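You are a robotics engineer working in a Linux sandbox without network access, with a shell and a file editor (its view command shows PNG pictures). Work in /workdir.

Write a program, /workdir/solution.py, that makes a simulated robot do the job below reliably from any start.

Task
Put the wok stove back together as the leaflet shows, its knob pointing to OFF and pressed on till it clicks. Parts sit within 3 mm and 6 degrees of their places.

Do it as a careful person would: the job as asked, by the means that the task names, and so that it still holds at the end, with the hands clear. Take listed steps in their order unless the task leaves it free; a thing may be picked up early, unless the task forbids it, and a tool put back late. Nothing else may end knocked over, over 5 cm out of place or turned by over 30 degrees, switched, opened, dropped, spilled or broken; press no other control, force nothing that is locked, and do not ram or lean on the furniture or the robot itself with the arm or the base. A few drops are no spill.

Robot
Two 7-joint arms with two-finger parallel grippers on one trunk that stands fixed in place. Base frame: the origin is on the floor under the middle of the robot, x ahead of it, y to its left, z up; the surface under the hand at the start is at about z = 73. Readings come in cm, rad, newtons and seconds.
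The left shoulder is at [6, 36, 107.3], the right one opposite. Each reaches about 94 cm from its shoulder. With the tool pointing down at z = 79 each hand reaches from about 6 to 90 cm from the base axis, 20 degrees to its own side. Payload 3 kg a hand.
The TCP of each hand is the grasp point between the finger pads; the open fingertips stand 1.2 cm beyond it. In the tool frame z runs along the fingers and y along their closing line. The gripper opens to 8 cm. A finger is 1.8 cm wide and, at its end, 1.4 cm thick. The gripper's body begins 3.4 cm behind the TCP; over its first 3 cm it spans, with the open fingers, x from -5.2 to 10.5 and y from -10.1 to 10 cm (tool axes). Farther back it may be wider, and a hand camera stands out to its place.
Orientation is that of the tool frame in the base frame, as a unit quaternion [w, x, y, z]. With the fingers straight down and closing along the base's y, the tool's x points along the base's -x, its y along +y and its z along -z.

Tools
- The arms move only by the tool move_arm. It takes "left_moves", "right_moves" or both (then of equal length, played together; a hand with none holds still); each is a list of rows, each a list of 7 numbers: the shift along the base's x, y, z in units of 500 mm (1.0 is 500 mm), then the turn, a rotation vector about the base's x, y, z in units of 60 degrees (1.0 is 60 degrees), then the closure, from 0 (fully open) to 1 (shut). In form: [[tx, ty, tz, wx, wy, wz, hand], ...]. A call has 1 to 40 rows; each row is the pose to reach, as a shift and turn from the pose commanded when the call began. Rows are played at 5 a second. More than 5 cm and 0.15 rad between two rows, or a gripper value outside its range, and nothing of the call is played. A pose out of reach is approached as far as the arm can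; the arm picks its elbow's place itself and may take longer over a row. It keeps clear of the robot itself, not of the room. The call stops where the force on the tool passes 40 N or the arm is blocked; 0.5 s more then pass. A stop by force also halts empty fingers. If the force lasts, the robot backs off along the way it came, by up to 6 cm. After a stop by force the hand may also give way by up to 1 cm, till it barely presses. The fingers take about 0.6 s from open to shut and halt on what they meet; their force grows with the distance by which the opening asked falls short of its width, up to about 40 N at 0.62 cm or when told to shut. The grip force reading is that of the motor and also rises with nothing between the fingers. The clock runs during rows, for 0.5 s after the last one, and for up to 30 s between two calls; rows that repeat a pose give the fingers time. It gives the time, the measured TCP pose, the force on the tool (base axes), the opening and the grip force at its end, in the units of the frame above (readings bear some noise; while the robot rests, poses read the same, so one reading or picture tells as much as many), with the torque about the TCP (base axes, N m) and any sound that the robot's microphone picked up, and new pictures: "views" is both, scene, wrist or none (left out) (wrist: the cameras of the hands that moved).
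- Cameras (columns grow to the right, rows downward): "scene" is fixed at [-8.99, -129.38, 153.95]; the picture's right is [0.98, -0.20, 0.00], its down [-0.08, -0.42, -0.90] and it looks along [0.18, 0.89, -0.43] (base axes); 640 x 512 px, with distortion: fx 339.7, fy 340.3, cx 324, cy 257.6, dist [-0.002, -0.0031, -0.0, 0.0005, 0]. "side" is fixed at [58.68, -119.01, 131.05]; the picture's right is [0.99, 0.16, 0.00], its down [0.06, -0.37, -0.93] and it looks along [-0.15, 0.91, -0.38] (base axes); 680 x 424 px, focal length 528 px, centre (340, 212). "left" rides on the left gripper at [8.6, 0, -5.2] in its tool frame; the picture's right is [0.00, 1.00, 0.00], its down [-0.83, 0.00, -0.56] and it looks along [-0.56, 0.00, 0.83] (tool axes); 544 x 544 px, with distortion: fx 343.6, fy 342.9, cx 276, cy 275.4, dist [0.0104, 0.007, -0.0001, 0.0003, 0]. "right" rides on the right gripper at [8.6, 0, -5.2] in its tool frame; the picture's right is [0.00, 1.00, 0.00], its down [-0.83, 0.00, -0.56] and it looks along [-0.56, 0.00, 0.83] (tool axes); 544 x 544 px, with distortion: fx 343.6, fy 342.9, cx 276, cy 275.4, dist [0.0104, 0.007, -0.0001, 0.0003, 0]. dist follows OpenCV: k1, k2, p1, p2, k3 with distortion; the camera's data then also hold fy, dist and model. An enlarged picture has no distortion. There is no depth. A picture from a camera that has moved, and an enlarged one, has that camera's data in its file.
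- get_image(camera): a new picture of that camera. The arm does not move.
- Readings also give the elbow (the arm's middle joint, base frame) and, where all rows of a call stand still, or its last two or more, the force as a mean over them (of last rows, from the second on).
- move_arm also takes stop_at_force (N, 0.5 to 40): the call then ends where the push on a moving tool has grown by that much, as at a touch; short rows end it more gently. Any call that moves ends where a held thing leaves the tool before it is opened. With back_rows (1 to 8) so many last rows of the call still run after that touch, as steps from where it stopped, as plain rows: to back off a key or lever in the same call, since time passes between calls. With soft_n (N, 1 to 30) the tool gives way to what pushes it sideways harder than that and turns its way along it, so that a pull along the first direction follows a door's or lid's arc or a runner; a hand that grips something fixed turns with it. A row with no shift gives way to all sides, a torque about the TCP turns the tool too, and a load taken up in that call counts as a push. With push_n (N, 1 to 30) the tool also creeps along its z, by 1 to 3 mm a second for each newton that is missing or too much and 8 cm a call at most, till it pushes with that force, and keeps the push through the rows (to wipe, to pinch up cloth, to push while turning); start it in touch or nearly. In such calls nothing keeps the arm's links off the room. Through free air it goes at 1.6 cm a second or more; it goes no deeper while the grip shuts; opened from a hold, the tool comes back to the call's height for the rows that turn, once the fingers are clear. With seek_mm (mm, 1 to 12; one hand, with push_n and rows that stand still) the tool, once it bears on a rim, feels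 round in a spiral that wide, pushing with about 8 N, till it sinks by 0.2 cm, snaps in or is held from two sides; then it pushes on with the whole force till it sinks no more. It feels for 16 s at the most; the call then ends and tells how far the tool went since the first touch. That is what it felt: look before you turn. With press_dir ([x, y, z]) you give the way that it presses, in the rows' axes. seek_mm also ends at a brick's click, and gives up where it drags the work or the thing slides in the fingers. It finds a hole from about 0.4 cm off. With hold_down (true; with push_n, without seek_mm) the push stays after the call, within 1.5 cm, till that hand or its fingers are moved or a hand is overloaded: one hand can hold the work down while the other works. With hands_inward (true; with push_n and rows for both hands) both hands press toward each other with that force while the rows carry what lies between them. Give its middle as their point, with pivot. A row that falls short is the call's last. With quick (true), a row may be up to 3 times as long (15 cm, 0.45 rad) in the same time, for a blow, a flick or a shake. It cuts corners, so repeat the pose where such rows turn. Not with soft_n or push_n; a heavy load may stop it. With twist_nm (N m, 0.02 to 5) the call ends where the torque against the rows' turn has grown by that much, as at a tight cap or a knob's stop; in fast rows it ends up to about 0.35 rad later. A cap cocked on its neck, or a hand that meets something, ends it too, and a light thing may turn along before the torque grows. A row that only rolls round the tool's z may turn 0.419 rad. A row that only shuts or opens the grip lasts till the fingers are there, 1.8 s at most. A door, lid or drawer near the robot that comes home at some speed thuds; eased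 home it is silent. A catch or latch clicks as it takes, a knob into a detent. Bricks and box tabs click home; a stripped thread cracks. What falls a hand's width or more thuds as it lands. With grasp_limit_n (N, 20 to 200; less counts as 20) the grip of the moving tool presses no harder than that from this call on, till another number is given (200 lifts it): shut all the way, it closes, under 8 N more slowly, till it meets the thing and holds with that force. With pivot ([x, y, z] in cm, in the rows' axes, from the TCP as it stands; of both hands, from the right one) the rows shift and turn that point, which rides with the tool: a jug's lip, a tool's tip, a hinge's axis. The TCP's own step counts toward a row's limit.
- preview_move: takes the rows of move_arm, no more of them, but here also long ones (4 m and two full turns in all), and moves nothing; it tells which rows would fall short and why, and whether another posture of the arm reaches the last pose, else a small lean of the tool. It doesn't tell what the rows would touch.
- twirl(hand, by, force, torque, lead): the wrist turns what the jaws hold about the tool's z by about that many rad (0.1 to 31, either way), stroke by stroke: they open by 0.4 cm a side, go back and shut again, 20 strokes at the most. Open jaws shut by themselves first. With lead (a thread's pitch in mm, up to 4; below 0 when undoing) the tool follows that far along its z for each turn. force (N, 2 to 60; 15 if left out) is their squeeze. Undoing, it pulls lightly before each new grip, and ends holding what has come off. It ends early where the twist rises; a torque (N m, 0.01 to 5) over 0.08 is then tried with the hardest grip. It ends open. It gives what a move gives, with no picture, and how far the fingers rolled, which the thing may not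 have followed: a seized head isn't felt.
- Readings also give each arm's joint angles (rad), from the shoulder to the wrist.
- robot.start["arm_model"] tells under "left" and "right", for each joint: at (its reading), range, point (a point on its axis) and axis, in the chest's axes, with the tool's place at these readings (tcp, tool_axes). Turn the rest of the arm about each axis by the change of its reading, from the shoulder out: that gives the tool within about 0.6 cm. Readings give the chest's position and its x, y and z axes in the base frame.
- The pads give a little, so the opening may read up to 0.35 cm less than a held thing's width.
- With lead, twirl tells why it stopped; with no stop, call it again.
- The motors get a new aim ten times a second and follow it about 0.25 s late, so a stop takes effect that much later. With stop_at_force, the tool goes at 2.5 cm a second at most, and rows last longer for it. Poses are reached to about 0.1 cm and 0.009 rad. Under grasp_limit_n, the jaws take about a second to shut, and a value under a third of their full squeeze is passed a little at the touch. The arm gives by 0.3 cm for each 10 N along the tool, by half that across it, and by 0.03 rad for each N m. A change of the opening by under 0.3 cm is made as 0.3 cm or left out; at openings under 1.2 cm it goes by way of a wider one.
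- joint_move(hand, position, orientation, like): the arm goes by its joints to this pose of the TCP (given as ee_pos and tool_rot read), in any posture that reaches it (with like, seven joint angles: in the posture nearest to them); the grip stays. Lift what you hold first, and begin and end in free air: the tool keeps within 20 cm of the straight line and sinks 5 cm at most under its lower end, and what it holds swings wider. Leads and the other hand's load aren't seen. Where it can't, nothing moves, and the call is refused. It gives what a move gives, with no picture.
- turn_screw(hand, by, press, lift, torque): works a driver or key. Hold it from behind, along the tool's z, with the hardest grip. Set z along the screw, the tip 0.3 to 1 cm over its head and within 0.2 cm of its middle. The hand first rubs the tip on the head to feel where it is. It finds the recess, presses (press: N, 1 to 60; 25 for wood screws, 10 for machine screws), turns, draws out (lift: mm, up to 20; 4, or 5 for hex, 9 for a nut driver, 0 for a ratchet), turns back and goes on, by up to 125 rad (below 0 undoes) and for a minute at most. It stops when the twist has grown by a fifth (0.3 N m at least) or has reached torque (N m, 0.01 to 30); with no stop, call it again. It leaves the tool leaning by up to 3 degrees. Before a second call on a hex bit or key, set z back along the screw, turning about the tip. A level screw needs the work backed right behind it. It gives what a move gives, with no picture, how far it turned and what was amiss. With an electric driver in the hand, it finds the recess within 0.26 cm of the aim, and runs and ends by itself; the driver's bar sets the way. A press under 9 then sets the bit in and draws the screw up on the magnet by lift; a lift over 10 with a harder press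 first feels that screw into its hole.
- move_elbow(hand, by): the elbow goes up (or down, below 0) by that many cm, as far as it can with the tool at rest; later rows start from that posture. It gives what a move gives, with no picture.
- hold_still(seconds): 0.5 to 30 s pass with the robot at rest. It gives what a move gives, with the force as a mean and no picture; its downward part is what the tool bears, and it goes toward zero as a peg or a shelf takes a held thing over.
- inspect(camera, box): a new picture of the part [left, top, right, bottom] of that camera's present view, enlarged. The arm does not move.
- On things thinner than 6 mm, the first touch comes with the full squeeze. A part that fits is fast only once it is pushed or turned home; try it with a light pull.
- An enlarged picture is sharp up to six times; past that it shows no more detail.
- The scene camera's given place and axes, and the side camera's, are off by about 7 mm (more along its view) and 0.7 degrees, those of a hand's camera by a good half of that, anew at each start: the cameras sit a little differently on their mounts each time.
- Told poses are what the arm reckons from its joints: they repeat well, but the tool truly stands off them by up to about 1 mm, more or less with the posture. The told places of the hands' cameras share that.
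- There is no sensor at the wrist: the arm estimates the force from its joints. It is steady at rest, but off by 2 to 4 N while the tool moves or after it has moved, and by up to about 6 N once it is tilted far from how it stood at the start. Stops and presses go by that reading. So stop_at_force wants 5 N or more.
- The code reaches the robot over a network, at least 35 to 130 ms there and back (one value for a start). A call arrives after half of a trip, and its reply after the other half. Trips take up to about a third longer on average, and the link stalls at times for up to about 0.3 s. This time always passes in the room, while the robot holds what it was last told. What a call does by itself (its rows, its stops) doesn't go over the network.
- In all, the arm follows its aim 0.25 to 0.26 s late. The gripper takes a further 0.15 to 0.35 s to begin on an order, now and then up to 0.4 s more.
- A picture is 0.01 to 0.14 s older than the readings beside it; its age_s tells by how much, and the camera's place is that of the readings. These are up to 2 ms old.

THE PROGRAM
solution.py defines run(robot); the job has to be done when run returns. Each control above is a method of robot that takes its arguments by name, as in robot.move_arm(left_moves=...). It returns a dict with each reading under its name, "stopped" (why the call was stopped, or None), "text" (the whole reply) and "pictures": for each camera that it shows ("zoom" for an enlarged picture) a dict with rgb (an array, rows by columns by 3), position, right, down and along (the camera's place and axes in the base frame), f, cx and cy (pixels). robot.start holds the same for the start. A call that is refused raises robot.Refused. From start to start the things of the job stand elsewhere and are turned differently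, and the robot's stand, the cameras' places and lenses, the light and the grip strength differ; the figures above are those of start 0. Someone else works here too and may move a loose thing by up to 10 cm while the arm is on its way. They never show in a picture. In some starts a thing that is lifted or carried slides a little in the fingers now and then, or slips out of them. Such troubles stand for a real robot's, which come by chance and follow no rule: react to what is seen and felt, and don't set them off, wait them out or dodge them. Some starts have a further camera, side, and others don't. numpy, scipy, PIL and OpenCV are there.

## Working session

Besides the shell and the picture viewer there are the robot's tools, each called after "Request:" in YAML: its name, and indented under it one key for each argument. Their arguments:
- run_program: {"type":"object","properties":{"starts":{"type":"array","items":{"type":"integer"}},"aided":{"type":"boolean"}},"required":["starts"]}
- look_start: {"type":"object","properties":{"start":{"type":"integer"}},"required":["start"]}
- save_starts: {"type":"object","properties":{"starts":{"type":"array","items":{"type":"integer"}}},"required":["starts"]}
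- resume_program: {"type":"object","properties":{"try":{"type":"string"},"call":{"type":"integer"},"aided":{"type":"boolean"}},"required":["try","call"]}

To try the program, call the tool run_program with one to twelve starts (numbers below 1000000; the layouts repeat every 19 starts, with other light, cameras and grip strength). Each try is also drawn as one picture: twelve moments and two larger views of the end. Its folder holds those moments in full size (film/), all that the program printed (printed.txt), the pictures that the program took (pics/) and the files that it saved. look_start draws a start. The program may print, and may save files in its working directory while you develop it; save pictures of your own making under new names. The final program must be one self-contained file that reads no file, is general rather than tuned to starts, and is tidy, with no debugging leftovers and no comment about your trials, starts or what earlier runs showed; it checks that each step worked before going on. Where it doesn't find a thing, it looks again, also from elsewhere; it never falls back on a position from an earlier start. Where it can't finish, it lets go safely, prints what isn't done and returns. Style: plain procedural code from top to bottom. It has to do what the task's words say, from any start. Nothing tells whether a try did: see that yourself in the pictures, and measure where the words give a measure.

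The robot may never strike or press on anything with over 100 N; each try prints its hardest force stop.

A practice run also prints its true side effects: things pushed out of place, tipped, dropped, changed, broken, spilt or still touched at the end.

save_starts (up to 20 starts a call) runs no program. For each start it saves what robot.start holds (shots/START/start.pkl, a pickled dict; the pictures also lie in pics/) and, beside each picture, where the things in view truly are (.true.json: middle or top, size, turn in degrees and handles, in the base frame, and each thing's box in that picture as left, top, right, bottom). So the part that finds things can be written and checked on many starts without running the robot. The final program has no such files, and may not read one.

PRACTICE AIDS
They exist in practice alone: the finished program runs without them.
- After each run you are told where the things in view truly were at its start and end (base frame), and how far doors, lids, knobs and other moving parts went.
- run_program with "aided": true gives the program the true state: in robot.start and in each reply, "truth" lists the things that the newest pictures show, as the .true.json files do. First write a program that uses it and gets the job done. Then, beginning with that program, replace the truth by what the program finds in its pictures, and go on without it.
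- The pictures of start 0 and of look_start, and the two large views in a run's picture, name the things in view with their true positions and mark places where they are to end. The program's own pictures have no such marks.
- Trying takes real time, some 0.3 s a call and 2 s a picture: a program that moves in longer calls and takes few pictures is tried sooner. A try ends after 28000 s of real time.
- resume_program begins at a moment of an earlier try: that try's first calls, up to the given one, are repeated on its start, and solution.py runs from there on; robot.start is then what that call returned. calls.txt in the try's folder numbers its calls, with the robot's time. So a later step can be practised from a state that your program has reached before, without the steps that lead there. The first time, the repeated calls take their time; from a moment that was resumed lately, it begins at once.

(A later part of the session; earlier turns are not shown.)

```bash
cd /workdir; ls dev dev/src; wc -l dev/src/*; diff -r dev/src dev/src_v11 && echo same
```

```text
dev:
ba.py
ba_left.py
ba_parts.py
ba_stove.py
ba_sup.py
build.py
cal.py
cal2.py
collect.py
data.py
debug.py
droptest.py
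ed.py
fallen.pkl
lib0.py
mont.py
odd.py
reachtest.py
rect.py
shove.py
sim.py
sol.py
src
src_v10
src_v11
src_v5
src_v6
src_v7
src_v8
src_v9
stove0.pkl
stove0L.pkl
sup.sh
supdrop.py
t1.py
t10.py
t11.py
t12.py
t13.py
t14.py
t15.py
t16.py
t2.py
t20.py
t21.py
t22.py
t23.py
t24.py
t25.py
t26.py
t27.py
t28.py
t29.py
t3.py
t30.py
t31.py
t32.py
t33.py
t34.py
t35.py
t36.py
t37.py
t38.py
t39.py
t4.py
t40.py
t41.py
t42.py
t43.py
t44.py
t45.py
t46.py
t47.py
t48.py
t49.py
t5.py
t6.py
t7.py
t8.py
t9.py
under.py
util.py

dev/src:
a_geometry.py
b_vision.py
c_search.py
d_arms.py
e_find.py
f_plan.py
g_work.py
  306 dev/src/a_geometry.py
  163 dev/src/b_vision.py
  206 dev/src/c_search.py
  198 dev/src/d_arms.py
  287 dev/src/e_find.py
  113 dev/src/f_plan.py
  420 dev/src/g_work.py
 1693 total
same
```

```bash
cd /workdir/dev && cat build.py && python3 build.py && wc /workdir/solution.py
```

```text
import sys,glob
src=''.join(open(f).read() for f in sorted(glob.glob('/workdir/dev/src/*.py')))
open('/workdir/dev/sol.py','w').write(src)
for a in sys.argv[1:]: src+='\n\n'+open('/workdir/dev/%s.py'%a).read()
open('/workdir/solution.py','w').write(src)
 1693 10245 79166 /workdir/solution.py
```

Request:
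run_program:
  starts: [133]

```text
start 133: the program ran to its end; ended at 701 s after 439 calls; force stops 0; side effects: none; picture: runs/063_start133/film.png
truly, at the start (base frame, cm): drip pan middle [78.1, 34.7, 75.0], turned -81.0 degrees; burner base middle [77.8, -22.5, 76.5], turned -90.0 degrees; flame ring middle [77.8, -35.5, 74.9], turned -90.0 degrees; ring cap middle [63.8, -35.5, 74.9], turned -90.0 degrees; burner crown middle [67.7, -23.9, 75.5], turned -13.0 degrees; centre cap middle [49.0, -16.9, 74.0], turned 98.0 degrees; wok support middle [58.6, 34.0, 78.8], turned 0.0 degrees; wok support middle [58.6, 28.5, 78.8], turned 0.0 degrees; wok support middle [58.6, 23.0, 78.8], turned 0.0 degrees; wok support middle [58.6, 17.5, 78.8], turned 0.0 degrees; gas knob middle [46.9, -31.5, 74.2], turned 93.0 degrees; wok stove middle [67.9, -2.0, 78.6], turned -90.0 degrees; blue draining board middle [67.3, -2.0, 74.5], turned -90.0 degrees
truly, at the end (base frame, cm): drip pan middle [69.1, -2.0, 82.0], turned -78.0 degrees; burner base middle [69.2, -1.9, 83.6], turned -91.0 degrees; flame ring middle [69.2, -1.8, 84.3], turned -91.0 degrees; ring cap middle [69.1, -1.9, 85.0], turned -84.0 degrees; burner crown middle [69.2, -1.9, 85.5], turned -14.0 degrees; centre cap middle [69.3, -1.9, 86.9], turned 98.0 degrees; wok support middle [75.5, -8.3, 85.8], turned -45.0 degrees; wok support middle [75.4, 4.4, 85.8], turned 45.0 degrees; wok support middle [62.7, 4.4, 85.8], turned 135.0 degrees; wok support middle [62.8, -8.3, 85.8], turned -135.0 degrees; gas knob middle [56.1, -2.0, 82.5], turned -90.0 degrees
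```

```bash
cd /workdir/dev && cat src/a_geometry.py
```

```text
"""Puts the wok stove back together in the leaflet's order.

Lengths are in cm and poses are 4 x 4 matrices in the base frame. Each thing has a model of
solids and edges. The edges are fitted to the hand cameras' pictures to tell where the thing
is; the solids tell what hides it and what a hand would run into.
"""
from contextlib import suppress
from functools import lru_cache
from itertools import product
from types import SimpleNamespace

import cv2
import numpy as np
from scipy.optimize import least_squares
from scipy.spatial.transform import Rotation

HANDS = ("left", "right")
UP = np.array([0.0, 0.0, 1.0])


# ---------------------------------------------------------------- poses

def shift(x, y, z):
    pose = np.eye(4)
    pose[:3, 3] = x, y, z
    return pose


def spin(vector):
    pose = np.eye(4)
    pose[:3, :3] = cv2.Rodrigues(np.asarray(vector, float))[0]
    return pose


def turn(axis, degrees):
    return spin(np.radians(degrees) * np.eye(3)["xyz".index(axis)])


def spin_at(point, vector):
    return shift(*point) @ spin(vector) @ shift(*-np.asarray(point))


def raised(pose, height):
    return shift(0, 0, height) @ pose


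def rotation_of(pose):
    return Rotation.from_matrix(pose[:3, :3]).as_rotvec()


def inverse(pose):
    return np.linalg.inv(pose)


def carry(pose, points):
    return np.asarray(points) @ pose[:3, :3].T + pose[:3, 3]


def unit(vectors):
    return vectors / (np.linalg.norm(vectors, axis=-1, keepdims=True) + 1e-12)


def dot(a, b):
    return (a * b).sum(-1)


def tilt_of(pose):
    return np.degrees(np.arccos(np.clip(pose[2, 2], -1, 1)))


def heading_of(vector):
    return np.degrees(np.arctan2(vector[1], vector[0]))


def wrap(degrees):
    return (degrees + 180) % 360 - 180


# ---------------------------------------------------------------- models

def outline_normals(corners):
    """Outward normal of each side of an anticlockwise polygon; side k begins at corner k."""
    sides = np.roll(corners, -1, 0) - corners
    return unit(sides[:, ::-1] * [1, -1])


def ring(r0, r1, z0, z1, inner=0.0, outer=0.0, foot=0.0):
    """A ring or disc about z, with chamfers inside and outside its top and round its foot.

    An edge sample holds its point, its direction and the normals of its two faces.
    """
    corners = [(r0, z0), (r1 - foot, z0), (r1, z0 + foot), (r1, z1 - outer),
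               (r1 - outer, z1), (r0 + inner, z1), (r0, z1 - inner)]
    corners = np.array(list(dict.fromkeys(corners)), float)
    normals = outline_normals(corners)
    edges = []
    for (r, z), a, b in zip(corners, np.roll(normals, 1, 0), normals):
        if r > 0:
            angle = np.linspace(0, 2 * np.pi, int(20 + 9 * r), endpoint=False)
            out = np.stack([np.cos(angle), np.sin(angle), 0 * angle], 1)
            edges.append(np.stack([r * out + z * UP, np.cross(UP, out),
                                   a[0] * out + a[1] * UP, b[0] * out + b[1] * UP], 1))
    edges = np.concatenate(edges)
    low, high = z0 + foot, z1 - max(inner, outer)
    rings = [(r0, r1 - foot, z0, high), (r0, r1, low, high), (r0 + inner, r1 - outer, low, z1)]
    return SimpleNamespace(edges=edges, rounding=np.zeros(len(edges)),
                           rings=list(dict.fromkeys(rings)), blocks=[])


def block(corners, half, pose=np.eye(4), spacing=0.25, rounding=0.0, least=2):
    """A convex anticlockwise outline in x and z, reaching `half` to either side in y."""
    corners = np.array(corners, float)
    points = np.insert(corners, 1, 0, axis=1)
    normals = np.insert(outline_normals(corners), 1, 0, axis=1)
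    side = np.array([0.0, 1.0, 0.0])
    lines = []
    for k, point in enumerate(points):
        following = points[(k + 1) % len(points)]
        lines.append((point - half * side, point + half * side, normals[k - 1], normals[k]))
        lines += [(point + half * s, following + half * s, normals[k], s) for s in (side, -side)]
    edges = []
    for a, b, first, second in lines:
        count = max(least, int(np.linalg.norm(b - a) / spacing))
        edges += [(a + (b - a) * (k + 0.5) / count, unit(b - a), first, second) for k in range(count)]
    edges = np.array(edges) @ pose[:3, :3].T
    edges[:, 0] += pose[:3, 3]
    faces = np.vstack([normals, side, -side]) @ pose[:3, :3].T
    offsets = np.append(dot(normals, points), [half, half]) + faces @ pose[:3, 3]
    return SimpleNamespace(edges=edges, rounding=np.full(len(edges), rounding),
                           rings=[], blocks=[(faces, offsets)])


def box(x0, x1, half, z0, z1, **options):
    return block([(x0, z0), (x1, z0), (x1, z1), (x0, z1)], half, **options)


def depth_outside(shape, points):
    """About how far each point lies outside the shape (below 0: inside)."""
    radius, z = np.hypot(points[:, 0], points[:, 1]), points[:, 2]
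    gaps = [np.maximum.reduce([r0 - radius if r0 else z0 - z, radius - r1, z0 - z, z - z1])
            for r0, r1, z0, z1 in shape.rings]
    gaps += [(points @ faces.T - offsets).max(1) for faces, offsets in shape.blocks]
    return np.min(gaps, 0)


def join(*pieces):
    """One shape of several, without the edges that lie buried in another piece."""
    edges, rounding = [], []
    for piece in pieces:
        beside = [piece.edges[:, 0] + 0.04 * piece.edges[:, k] - 0.04 * piece.edges[:, 5 - k] for k in (2, 3)]
        free = np.ones(len(piece.edges), bool)
        for other in pieces:
            if other is not piece:
                free &= (depth_outside(other, beside[0]) > 0) & (depth_outside(other, beside[1]) > 0)
        edges.append(piece.edges[free])
        rounding.append(piece.rounding[free])
    return SimpleNamespace(edges=np.concatenate(edges), rounding=np.concatenate(rounding),
                           rings=[r for piece in pieces for r in piece.rings],
                           blocks=[b for piece in pieces for b in piece.blocks])


def height_of(shape):
    return shape.edges[:, 0, 2].max()


def radius_of(shape):
    return shape.edges[:, 0, 0].max()


def overturned(shape):
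    return shift(0, 0, height_of(shape)) @ turn("x", 180)


def socket_at(pose):
    """Four walls round a slot for a support's foot."""
    options = dict(rounding=0.04, spacing=0.14)
    ends = [box(x - 0.2, x + 0.2, 0.95, 0, 1.8, pose=pose, **options) for x in (-1.15, 1.15)]
    sides = [box(-0.95, 0.95, 0.2, 0, 1.8, pose=pose @ shift(0, y, 0), **options) for y in (-0.75, 0.75)]
    return join(*ends, *sides)


def spindle_at(pose):
    """A pin's edges, with a square core as its solid."""
    pin = ring(0, 0.3, 0, 1.4, outer=0.1)
    return SimpleNamespace(edges=carry_edges(pose, pin.edges), rounding=pin.rounding, rings=[],
                           blocks=box(-0.135, 0.135, 0.135, 0, 1.37, pose=pose).blocks)


def carry_edges(pose, edges):
    edges = edges @ pose[:3, :3].T
    edges[:, 0] += pose[:3, 3]
    return edges


@lru_cache(maxsize=None)
def fingers(opening):
    pieces = []
    for degrees in (90, -90):
        pose = turn("z", degrees) @ shift(opening / 2, 0, 0)
        pieces += [box(0, 1.45, 0.9, -0.7, 1.2, pose=pose, spacing=0.3),
                   block([(1.5, -2.3), (2.7, -2.3), (1.45, -0.55), (0.7, -0.7)], 1.0, pose, spacing=0.4),
                   box(1.0, 2.7, 1.05, -3.5, -2.3, pose=pose, spacing=0.5)]
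    return join(*pieces)


# The stove's origin is on its top plate under the burner's middle; its knob is towards -x.
SOCKETS = [turn("z", degrees) @ shift(10.2, 0, 0) for degrees in (-45, 45, -135, 135)]
SPINDLE = shift(-13.0, 0, 0)
COLLAR = ring(2.04, 3.0, 0, 1.6, inner=0.17, outer=0.07)
FITTINGS = join(COLLAR, spindle_at(SPINDLE), *[socket_at(pose) for pose in SOCKETS])
CASING = box(-15.7, 12.1, 12.9, -6.0, -0.02, spacing=0.7, rounding=0.2)
STOVE = join(FITTINGS, CASING)
STOVE_HEIGHT = 7.0
BOARD_HEIGHT = 1.2
BOARD = box(-17, 17, 40, -BOARD_HEIGHT, 0, spacing=0.8, rounding=0.3)
TABLE = box(-100, 100, 100, -5, 0, spacing=200)
HOLDER = box(-1.45, 1.45, 1.05, 0, 1.8, spacing=0.5)

# The hand without its fingers, in the tool frame: body, box at its back, camera, wrist.
PALM = join(block([(-3.1, -11), (3.1, -11), (2.1, -3.4), (-2.1, -3.4)], 10.2, spacing=0.7),
            box(-5.2, -3.0, 1.75, -8.2, -4.4, spacing=0.7),
            block([(7.5, -6.3), (9.1, -8.3), (11.1, -6.9), (9.7, -4.8)], 1.6, spacing=0.5),
            ring(0, 4.5, -25, -11))

# Room to keep out of, beyond the board's far edge, where the leaflet leans.
BEHIND_BOARD = block([(17, -BOARD_HEIGHT), (47, -BOARD_HEIGHT), (47, 40)], 70, spacing=200)


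BELOW = turn("y", 180)


def hold(width, tips, at=(0, 0), turns=(0,), cost=0.0, side=np.eye(4)):
    """Fingers closing on `width` round a point of the part's plan, their tips at one of some heights (best first).

    Plan and heights are in the part's axes turned by `side`, whose z points to where the hand comes from.
    """
    return SimpleNamespace(**locals())


def part(name, shape, seats, entry, holds, slack=0.8, keyed=False, tight=0, glides=0.0, reversible=False, standing=None):
    """A part's origin is under its middle, or under a support's foot.

    seats: where it belongs on the stove; entry: how far above a seat it meets what guides it
    slack: how far the fingers open to let go; keyed: it matters which way it points
    tight: the force that presses it home; glides: how far it slides down its guide once let go
    reversible: its two faces are alike; standing: what shows of it while it stands in a slot
    """
    return SimpleNamespace(**locals())


def by_wall(width, tips, radius, **options):
    return [hold(width, tips, (0, y), **options) for y in (-radius, radius)]


def by_post(height, back, cost):
    """Holds on a fallen support: by its edges if it lies flat, by its faces if it lies on an edge.

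    At that height above its foot, it reaches from x = -0.9 to `back`.
    """
    return [hold(0.9 + back, (-0.35, -0.1), ((back - 0.9) / 2, height), (90, -90), cost, turn("x", 90)),
            hold(0.9 + back, (-0.35, -0.1), ((back - 0.9) / 2, -height), (90, -90), cost, turn("x", -90)),
            hold(1.0, (-0.7, 0.0), (-height, 0), (0, 180), cost, turn("y", 90)),
            hold(1.0, (0.2 - back, 0.9 - back), (height, 0), (0, 180), cost, turn("y", -90))]


def by_arm(cost):
    """Holds on a fallen support's arm, closing along its post."""
    return [hold(1.8, (-0.35, -0.1), (-2.6, 7.35), (0, 180), cost, turn("x", 90)),
            hold(1.8, (-0.35, -0.1), (-2.6, -7.35), (0, 180), cost, turn("x", -90)),
            hold(1.8, (1.7,), (7.35, 0), (90, -90), cost, turn("y", -90))]


PAN = part("drip pan", join(ring(3.1, 7.7, 0, 0.35, inner=0.12), ring(7.7, 8.2, 0, 1.7, outer=0.05, foot=0.35)),
           [shift(0, 0, 0)], 1.6, by_wall(0.56, (0.6, 0.85), 7.92) + by_wall(5.2, (-1.3, -0.8), 5.6, side=BELOW))
BASE = part("burner base", join(ring(0, 1.95, 0, 1.5, foot=0.2), ring(0, 5.2, 1.5, 2.3, outer=0.05),
                                ring(0, 3.53, 2.3, 2.88, outer=0.15), ring(0, 1.1, 2.88, 4.7, outer=0.15)),
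            [shift(0, 0, 0.1)], 1.5, [hold(2.2, (3.1, 3.4)), hold(3.9, (-1.3, -1.0), side=BELOW)])
FLAME_RING = part("flame ring", ring(3.6, 5.2, 0, 1.4, inner=0.09, outer=0.06),
                  [shift(0, 0, 2.4)], 0.6, by_wall(1.7, (0.72,), 4.34), slack=0.6, reversible=True)
RING_CAP = part("ring cap", join(ring(3.1, 3.5, 0, 0.7, foot=0.06), ring(3.1, 5.4, 0.7, 1.4, outer=0.06)),
                [shift(0, 0, 3.1)], 0.7,
                by_wall(2.42, (0.25, 0.45, 0.7), 4.19) + by_wall(2.42, (-1.2, -1.05, -0.9), 4.19, side=BELOW), slack=0.34)
CROWN = part("burner crown", ring(1.15, 2.05, 0, 2.6, inner=0.125, outer=0.06, foot=0.06),
             [shift(0, 0, 2.98)], 0.72, [hold(4.1, (0.58, 1.68)), hold(4.1, (-2.0, -1.3), side=BELOW)],
             glides=1.1, reversible=True)
CENTRE_CAP = part("centre cap", join(ring(0, 1.08, 0, 0.7, foot=0.15), ring(0, 2.35, 0.7, 1.6, outer=0.2)),
                  [shift(0, 0, 4.88)], 0.7, [hold(4.7, (0.25, 0.45, 0.75)), hold(4.7, (-1.4, -1.25, -1.1), side=BELOW)],
                  tight=26)
CAST = dict(half=0.5, rounding=0.06, least=12)
POST_AND_ARM = (block([(-0.9, 1.87), (1.6, 1.87), (1.6, 9.0), (0.65, 9.2), (-0.9, 8.6)], **CAST),
                block([(-4.0, 6.7), (-0.9, 6.3), (-0.9, 8.6), (-4.0, 7.4)], **CAST))
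SUPPORT = part("wok support", join(box(-0.9, 0.9, z0=0, z1=1.87, **CAST), *POST_AND_ARM), SOCKETS, 1.8,
               [hold(1.0, (5.8, 6.5, 7.2), turns=(0, 180)), hold(1.0, (6.0, 6.5, 7.0), (-2, 0), (0, 180), 3),
                hold(5.6, (5.7,), (-1.2, 0), (90, -90), 6), hold(1.0, (-3.2,), (0, 0), (0, 180), 16, BELOW),
                *by_post(3.3, 1.6, 16), *by_post(4.8, 1.6, 18), *by_post(0.85, 0.9, 21), *by_arm(28)],
               slack=1.0, keyed=True, standing=join(*POST_AND_ARM))
# A support can lie on either face, on its back, or on its foot and the tip of its arm.
SUPPORT_LYING = [shift(0, 4.5, 0.5) @ turn("x", 90), shift(0, -4.5, 0.5) @ turn("x", -90),
                 shift(-4.5, 0, 1.6) @ turn("y", 90), shift(4.5, 0, 0.82) @ turn("y", -65)]
# The knob's white pointer lies along its x; OFF is printed on the spindle's +y side.
KNOB = part("gas knob", join(ring(0.33, 1.9, 0, 1.4), ring(0, 1.9, 1.4, 2.4, outer=0.2)),
            [SPINDLE @ shift(0, 0, 0.1) @ turn("z", 90)], 1.3,
            [hold(3.8, (0.35, 0.7, 1.2), turns=range(0, 360, 10)),
             hold(3.8, (-2.0, -1.3), turns=range(0, 360, 30), side=BELOW)],
            keyed=True, tight=33)
LEAFLET_ORDER = (PAN, BASE, FLAME_RING, RING_CAP, CROWN, CENTRE_CAP, SUPPORT, KNOB)
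```

```bash
cd /workdir/dev && cat src/b_vision.py src/c_search.py
```

```text
# ---------------------------------------------------------------- pictures

def thing(shape, pose, margin=0.0):
    return SimpleNamespace(shape=shape, pose=pose, margin=margin)


def told_camera(picture):
    pose = shift(*picture["position"])
    axes = np.transpose([picture["right"], picture["down"], picture["along"]])
    pose[:3, :3] = Rotation.from_matrix(axes).as_matrix()
    return pose


def make_view(picture, camera, in_front):
    """A picture made ready for finding edges; `in_front` lists what may hide them."""
    image = cv2.GaussianBlur(np.sqrt(picture["rgb"].astype(np.float32) / 255 + 0.01), (0, 0), 0.9)
    dx, dy = (cv2.Sobel(image, cv2.CV_32F, *order, scale=1 / 8) for order in ((1, 0), (0, 1)))
    xx, yy, xy = dot(dx, dx), dot(dy, dy), dot(dx, dy)
    grain = max(float(np.sqrt(np.percentile(xx + yy, 35))), 0.0012)
    xx, yy, xy = (cv2.GaussianBlur(a, (0, 0), 1.3) for a in (xx, yy, xy))
    slant = np.dstack([xx - yy, 2 * xy]) / (xx + yy + (2.5 * grain + 0.008) ** 2)[..., None]
    return SimpleNamespace(rgb=picture["rgb"], image=image, slant=slant, grain=grain, camera=camera,
                           to_camera=inverse(camera), f=picture["f"], in_front=in_front,
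                           centre=np.array([picture["cx"], picture["cy"]]) - 0.5)


def project(view, points):
    local = carry(view.to_camera, points)
    return view.centre + view.f * local[..., :2] / np.maximum(local[..., 2:], 1e-3)


def in_picture(view, pixels, border=4):
    return ((pixels > border) & (pixels < np.array(view.image.shape[1::-1]) - border)).all(-1)


def sample(image, pixels):
    pixels = pixels.astype(np.float32)
    return cv2.remap(image, pixels[..., 0], pixels[..., 1], cv2.INTER_LINEAR)


def hidden_by(other, points, eye):
    """Which lines of sight from the points to the eye pass through the other thing."""
    to_local = inverse(other.pose)
    start = carry(to_local, points)
    ray = carry(to_local, eye) - start + 1e-9
    grow = other.margin - 0.02
    hidden = np.zeros(len(points), bool)
    closest = -dot(start[:, :2], ray[:, :2]) / dot(ray[:, :2], ray[:, :2])
    for r0, r1, z0, z1 in other.shape.rings:
        ends = np.sort((np.array([[z0 - grow], [z1 + grow]]) - start[:, 2]) / ray[:, 2], 0).clip(0, 1)
        along = np.vstack([ends, closest.clip(*ends)])
        radius = np.hypot(start[:, 0] + along * ray[:, 0], start[:, 1] + along * ray[:, 1])
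        hidden |= (ends[1] > ends[0]) & (radius[2] < r1 + grow) & (radius.max(0) > r0 - grow)
    for faces, offsets in other.shape.blocks:
        rate = ray @ faces.T
        along = (offsets + grow - start @ faces.T) / rate
        hidden |= np.where(rate < 0, along, 0).max(1) < np.where(rate > 0, along, 1).min(1)
    return hidden


def visible_edges(view, shape, pose, others):
    """Points and directions of the edges in sight, and the directions across them."""
    edges = carry_edges(pose, shape.edges)
    eye = view.camera[:3, 3]
    facing = dot(edges[:, 2:], unit(eye - edges[:, :1])) > 0.03
    end_on = abs(dot(edges[:, 1], unit(eye - edges[:, 0]))) > 0.95
    keep = np.flatnonzero(facing.any(1) & ~end_on & in_picture(view, project(view, edges[:, 0])))
    for other in [thing(shape, pose), *view.in_front, *others]:
        keep = keep[~hidden_by(other, edges[keep, 0], eye)]
    points, along, first, second = edges[keep].transpose(1, 0, 2)
    across = unit(np.cross(along, eye - points))
    corner = (first + second) / (1 + dot(first, second))[:, None]
    outline = across * np.sign(dot(across, corner))[:, None]
    surface = np.where(facing[keep].all(1)[:, None], unit(corner), outline)
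    return points + shape.rounding[keep, None] * (surface - corner), along, across


def edge_offsets(view, points, along, across, reach):
    """How far across each model edge the picture's edge lies, and how clear it is (0 to 1)."""
    pixel = carry(view.to_camera, points)[:, 2] / view.f
    at = project(view, points)
    step = project(view, points + pixel[:, None] * across) - at
    slide = unit(project(view, points + pixel[:, None] * along) - at)
    width = np.maximum(reach / pixel, 1.0)[:, None]
    steps = np.arange(-int(2.2 * width.max()) - 3, int(2.2 * width.max()) + 4)
    line = at[:, None] + steps[:, None] * step[:, None]
    profile = sum(sample(view.image, line + a * slide[:, None]) for a in (-2, 0, 2)) / 3
    slope = np.linalg.norm(profile[:, 2:] - profile[:, :-2], axis=2) / 2
    before, here, after, steps = slope[:, :-2], slope[:, 1:-1], slope[:, 2:], steps[2:-2]
    peak = (here >= before) & (here > after) & in_picture(view, line[:, 2:-2], 3)
    strength = np.maximum(here - 1.3 * view.grain, 0) * peak
    best = (np.sqrt(strength) * np.exp(-0.5 * (steps / width) ** 2)).argmax(1)
    before, here, after, strength = (a[np.arange(len(best)), best] for a in (before, here, after, strength))
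    fraction = 0.5 * (before - after) / np.minimum(before - 2 * here + after, -1e-6)
    return (steps[best] + fraction.clip(-1, 1)) * pixel, np.minimum(strength / (2 * view.grain + 0.006), 1), pixel


COARSE = (0.3, 0.2, 0.14, 0.1, 0.07, 0.05, 0.03)
FINE = (0.1, 0.07, 0.05, 0.03, 0.02)
FREE = (0, 0, 0, 0, 0, 0)
LEVEL = (0, 0, 300, 3e4, 3e4, 0)
SLIDING = (0, 0, 300, 3e4, 3e4, 3e3)
CLAMPED = (0, 0, 0, 3e3, 3e3, 3e3)


def fit(views, shape, pose, others=(), reaches=COARSE, stiff=FREE):
    """Moves a model on to the pictures' edges. Gives its pose and the share of edges that match.

    `stiff` weighs against shifts along, then turns about, the base's x, y and z.
    """
    first = pose
    for k, reach in enumerate(reaches):
        if k % 2 == 0:
            local = [[a @ pose[:3, :3] for a in (points - pose[:3, 3], along)]
                     for points, along, _ in (visible_edges(view, shape, pose, others) for view in views)]
        found = []
        for view, (points, along) in zip(views, local):
            if len(points):
                points, along = carry(pose, points), along @ pose[:3, :3].T
                across = unit(np.cross(along, view.camera[:3, 3] - points))
                found.append((points, across, *edge_offsets(view, points, along, across, reach)))
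        if sum(len(f[0]) for f in found) < 25:
            return pose, 0.0
        points, across, offsets, clear, pixel = (np.concatenate(a) for a in zip(*found))
        middle = points.mean(0)
        slopes = np.hstack([across, np.cross(points - middle, across)])
        so_far = pose @ inverse(first)
        moved = np.append(middle - carry(inverse(so_far), middle), rotation_of(so_far))
        damping = np.array([0.05, 0.05, 0.05, 0.4, 0.4, 0.4])
        change = np.zeros(6)
        for spread in (1.5, 0.8, 0.5, 0.5):
            weight = clear / (1 + ((offsets - slopes @ change) / (spread * np.maximum(reach, pixel))) ** 2) ** 2
            weighted = slopes.T * weight
            change = np.linalg.solve(weighted @ slopes + np.diag(damping + stiff), weighted @ offsets - stiff * moved)
        pose = shift(*change[:3]) @ spin_at(middle, change[3:]) @ pose
    misfit = (offsets - slopes @ change) / np.hypot(0.015, 0.7 * pixel)
    return pose, float(np.mean(clear * np.exp(-0.5 * misfit ** 2)))


def slant_of(view, points, along):
    """What the picture's `slant` would be on clear edges through these points."""
    x, y = np.moveaxis(unit(project(view, points + 0.01 * along) - project(view, points)), -1, 0)
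    return np.stack([y ** 2 - x ** 2, -2 * x * y], -1).astype(np.float32)


def sweep(view, shape, pose, half, others=(), samples=90):
    """Slides a model over a level square. Gives the pose where it matches best, and how well."""
    points, along, _ = visible_edges(view, shape, pose, others)
    if len(points) < 30:
        return pose, 0.0
    chosen = np.linspace(0, len(points) - 1, min(samples, len(points))).astype(int)
    points, along = points[chosen], along[chosen]
    count = int(np.ceil(half * view.f / np.linalg.norm(pose[:3, 3] - view.camera[:3, 3]) / 2.5))
    steps = np.linspace(-half, half, 2 * min(count, 20) + 1)
    grid = np.stack(np.meshgrid(steps, steps, 0), -1).reshape(-1, 3)
    x, y, z = (np.float32(a)[:, None] + np.float32(b) for a, b in
               zip(view.to_camera[:3, :3] @ grid.T, carry(view.to_camera, points).T))
    found = cv2.remap(view.slant, x / z * view.f + np.float32(view.centre[0]),
                      y / z * view.f + np.float32(view.centre[1]), cv2.INTER_LINEAR)
    match = found.reshape(len(grid), -1) @ slant_of(view, points, along).ravel() / len(points)
    return shift(*grid[match.argmax()]) @ pose, float(match.max())


def ranked(results):
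    return sorted(results, key=lambda result: -result[1])


def best_of(results):
    return ranked(results)[0]


def apart(results, distance):
    """The results, best first, without those that lie near a better one."""
    kept = []
    for pose, score in ranked(results):
        if all(np.linalg.norm((pose - other)[:2, 3]) > distance for other, _ in kept):
            kept.append((pose, score))
    return kept


def polish(views, shape, pose, others=(), spread=0.15, lean=3.0, tries=8, stiff=FREE):
    """Fits from several nearby first guesses, as chamfers put look-alike edges side by side."""
    chance = np.random.default_rng(0)
    best = fit(views, shape, pose, others, FINE, stiff)
    middle = carry(pose, shape.edges[:, 0].mean(0))
    sight = unit(middle - views[-1].camera[:3, 3])
    free = np.array(stiff) == 0
    for k in range(tries):
        nudge = (0.4 * chance.normal(0, spread, 3) + 2 * chance.normal(0, spread) * sight) * free[:3]
        twist = np.radians(chance.normal(0, lean, 3)) * free[3:]
        twist -= (twist @ pose[:3, 2]) * pose[:3, 2]
        guess = shift(*nudge) @ spin_at(middle, twist) @ (best[0] if k > tries / 2 else pose)
        best = best_of([best, fit(views, shape, guess, others, FINE if k % 2 else COARSE, stiff)])
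    return best_of([best, fit(views, shape, best[0], others, FINE[2:], stiff)])


def leanings(shape):
    """The ways in which a round part may lean, as turns about its middle."""
    radius, height = radius_of(shape), height_of(shape)
    angles = (7, 14) if radius > 7 else (9, 18) if radius > 4 else (13, 26, 38)
    turns = [np.eye(4)]
    for k, degrees in enumerate(angles):
        for angle in np.linspace(0, 2 * np.pi, 12 if k else 8, endpoint=False):
            turns.append(spin_at(UP * height / 2, np.radians(degrees) * np.array([np.cos(angle), np.sin(angle), 0])))
    return turns


def attitudes(shape):
    """A round part turned every way, with its middle over the origin and its lowest point at that level."""
    count = int(25 + 45 * radius_of(shape))
    for k in range(count):
        pose = turn("z", 137.5 * k) @ turn("y", np.degrees(np.arccos(1 - 2 * k / (count - 1))))
        points = carry(pose, shape.edges[:, 0])
        yield shift(*-points[:, :2].mean(0), -points[:, 2].min()) @ pose


def share_in_sight(view, shape, pose, others):
    """1 for a thing in plain sight, less where much of it is hidden or outside the picture."""
    return min(len(visible_edges(view, shape, pose, others)[0]) / (0.35 * len(shape.edges)), 1.0)


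def is_edge_on(view, pose):
    """Seen so, a round part's edges are straight lines, and any straight line would pass for it."""
    return abs(unit(view.camera[:3, 3] - pose[:3, 3]) @ pose[:3, 2]) < 0.35


def without_edges_of(view, known):
    """The view with the edges of known things rubbed out, so that a search passes them by."""
    slant = view.slant.copy()
    for one in known:
        for pixel in project(view, visible_edges(view, one.shape, one.pose, known)[0]):
            cv2.circle(slant, (round(pixel[0]), round(pixel[1])), 3, (0, 0), -1)
    return SimpleNamespace(**{**vars(view), "slant": slant})


def scan(view, shape, levels, heading=0.0, others=()):
    """Where in the picture an upright model matches, best first; `levels` gives a place's height."""
    found = []
    for x in np.arange(28.0, 96, 8):
        for y in np.arange(-64.0, 65, 8):
            pose = shift(x, y, levels(x, y)) @ turn("z", heading)
            if in_picture(view, project(view, pose[:3, 3]), -10):
                pose, match = sweep(view, shape, pose, 4.1, others, 60)
                found.append((pose, match * share_in_sight(view, shape, pose, others)))
    return apart(found, 2.5)


def settle(view, shape, pose, others, half=1.6):
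    """The best fit of a round part near an upright first guess, however it leans."""
    swept = [sweep(view, shape, pose @ leaning, half, others) for leaning in leanings(shape)]
    return best_of([fit([view], shape, guess, others) for guess, _ in ranked(swept[1:])[:3] + swept[:1]])


def find_stove(view, level):
    found = []
    for collar, _ in scan(view, COLLAR, lambda x, y: level)[:4]:
        swept = [sweep(view, STOVE, collar @ turn("z", degrees), 0.6, samples=250) for degrees in range(0, 360, 3)]
        for guess, _ in ranked(swept)[:4]:
            found.append(fit([view], STOVE, guess, reaches=(0.5, 0.4) + COARSE, stiff=(0, 0, 0, 300, 300, 0)))
    return best_of(found + [(None, 0.0)])


def with_pointer(view, pose):
    """The knob's pose turned to its pointer, or None if no such pair of straight edges shows on its top."""
    headings, radii, sides = np.arange(0, 360, 1.5), np.arange(0.4, 1.62, 0.05), np.arange(-17, 18) * 0.02
    stripe = np.stack(np.meshgrid(radii, sides, 2.44), -1).reshape(-1, 3)
    pixels = np.array([project(view, carry(pose @ turn("z", heading), stripe)) for heading in headings])
    light = sample(view.image, pixels).reshape(len(headings), len(sides), len(radii), 3)
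    steps, sides = np.linalg.norm(light[:, 4:] - light[:, :-4], axis=3) + 1e-6, sides[2:-2]
    straight = np.percentile(steps, 30, axis=2)
    strength = np.sqrt(straight[:, 3:10].max(1) * straight[:, -10:-3].max(1))
    best = strength.argmax()
    if strength[best] < 2.2 * strength[abs(wrap(headings - headings[best])) > 40].max():
        return None
    middle = sum(np.average(sides[half, None] + 0 * radii, 0, steps[best, half] ** 4) / 2
                 for half in (sides < -0.07, sides > 0.07))
    slope = (np.polyfit(radii, middle, 1)[0] + np.mean(middle / radii)) / 2
    return pose @ turn("z", headings[best] + np.degrees(slope))


def is_dark(view, shape, pose):
    """Whether the picture is clearly darker within a model's outline than it is on the whole."""
    inside = project(view, carry(pose, shape.edges[:, 0] - 0.3 * shape.edges[:, 2:].sum(1)))
    return np.median(sample(view.image, inside[None])) < 0.87 * np.median(view.image)


def dark_votes(view, points, screening, known):
    """What a view tells of each point: 1 if it is dark, less if a known thing explains that, -2 if it is light."""
    light, eye, pixels = view.image.max(2), view.camera[:3, 3], project(view, points)
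    seen = np.flatnonzero(in_picture(view, pixels))
    for one in screening + view.in_front:
        seen = seen[~hidden_by(one, points[seen], eye)]
    columns, rows = pixels[seen].round().astype(int).T
    votes = np.zeros(len(points))
    votes[seen] = np.interp(light[rows, columns] / np.median(light), [0.68, 0.87], [1, -2])
    dark = np.flatnonzero(votes > 0)
    explained = [hidden_by(thing(one.shape, one.pose, 0.25), 2 * points[dark] - eye, eye) for one in known]
    votes[dark[np.any(explained, 0)]] *= 0.4
    return votes


def filling_poses(views, votes, corner, cell):
    """Poses in which a support's body gathers most votes from a grid and its outline most edges; best first.

    They are the ends of many random walks, whose states are a place for its middle and a quaternion.
    """
    chance, walks, middle = np.random.default_rng(0), 5000, np.array([0.0, 0.0, 5.0])
    plane = np.mgrid[-3.6:1.5:0.8, 0:1, 0.5:9:0.9].reshape(3, -1).T
    body = plane[depth_outside(SUPPORT.shape, plane) < -0.15] - middle
    edges = SUPPORT.shape.edges[SUPPORT.shape.edges[:, 3, 1] > 0.9][::6]
    outline, along = edges[:, 0] * [1, 0, 1] - middle, edges[:, 1]
    slants = [cv2.GaussianBlur(view.slant, (0, 0), 1.5) for view in views]
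    likely = corner + cell * (np.argwhere(votes >= min(1, votes.max())) + 0.5)
    states = np.hstack([chance.choice(likely, walks), chance.normal(0, 0.5, (walks, 4))])
    best = np.full(walks, -np.inf)
    for step in np.geomspace(1.2, 0.1, 70):
        tried = states + step * chance.normal(0, [1, 1, 1, 0.17, 0.17, 0.17, 0.17], states.shape)
        tried[:, 3:] = unit(tried[:, 3:])
        places, axes = tried[:, None, :3], Rotation.from_quat(tried[:, 3:]).inv().as_matrix()
        cells = ((places + body @ axes - corner) / cell).astype(int).clip(0, np.array(votes.shape) - 1)
        score, points = votes[tuple(cells.T)].mean(0), places + outline @ axes
        for view, slant in zip(views, slants):
            score += 1.3 * dot(sample(slant, project(view, points)), slant_of(view, points, along @ axes)).mean(1)
        states[score >= best], best = tried[score >= best], np.maximum(score, best)
    poses = [shift(*state[:3]) @ spin(Rotation.from_quat(state[3:]).as_rotvec()) @ shift(*-middle) for state in states]
    return [pose for pose, _ in apart(ranked(zip(poses, best))[:2000], 0.5)]


def measure(view, kind, guess, others, astray=False):
    """A loose or seated part's pose near a guess, or None if it isn't there. A part gone astray may lie any way up."""
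    is_round = kind is not SUPPORT
    shape, stiff = (kind.shape, FREE) if is_round or astray else (kind.standing, LEVEL)
    pose, score = polish([view], shape, guess, others, stiff=stiff)
    if score < 0.72:
        guess = settle(view, shape, guess, others)[0] if is_round else sweep(view, shape, guess, 1.6, others)[0]
        pose, score = best_of([(pose, score + 0.02), polish([view], shape, guess, others, stiff=stiff)])
    if kind.reversible and pose[2, 2] < -0.3:
        pose, score = polish([view], shape, pose @ overturned(shape), others)
    if astray and is_round and not kind.reversible:
        other_way, other_score = polish([view], shape, pose @ overturned(shape), others)
        pose, score = (other_way, other_score) if other_score > score + 0.04 else (pose, score)
    if score < 0.5 or not (is_round or is_dark(view, shape, pose)):
        return None
    return with_pointer(view, pose) if kind is KNOB and tilt_of(pose) < 45 else pose


def measure_held(view, kind, guess, tool):
    """A held part's pose, or None. It may have slid down between the pads, or been turned there."""
    expected = max(len(visible_edges(view, kind.shape, guess, ())[0]), 1)

    def tried(first, *options):
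        pose, score = fit([view], kind.shape, first, (), *options)
        in_sight = min(len(visible_edges(view, kind.shape, pose, ())[0]) / expected, 1)
        return pose, score * in_sight - 0.008 * tilt_of(inverse(guess) @ pose)

    best = guess, 0.0
    for degrees in (0, -5, 5, -10, 10):
        turned = spin_at(tool[:3, 3], np.radians(degrees) * tool[:3, 1]) @ guess
        fits = [tried(shift(*side * tool[:3, 1] - slid * UP) @ turned, COARSE, CLAMPED)
                for slid in np.arange(-0.3, 2.6, 0.3) for side in (-0.12, 0.12)]
        best = best_of([best] + [tried(pose, FINE) for pose, _ in ranked(fits)[:4]])
        if best[1] > 0.68:
            break
    if best[1] < 0.45:
        return None
    pointed = with_pointer(view, best[0]) if kind is KNOB else None
    return best[0] if pointed is None else pointed
```

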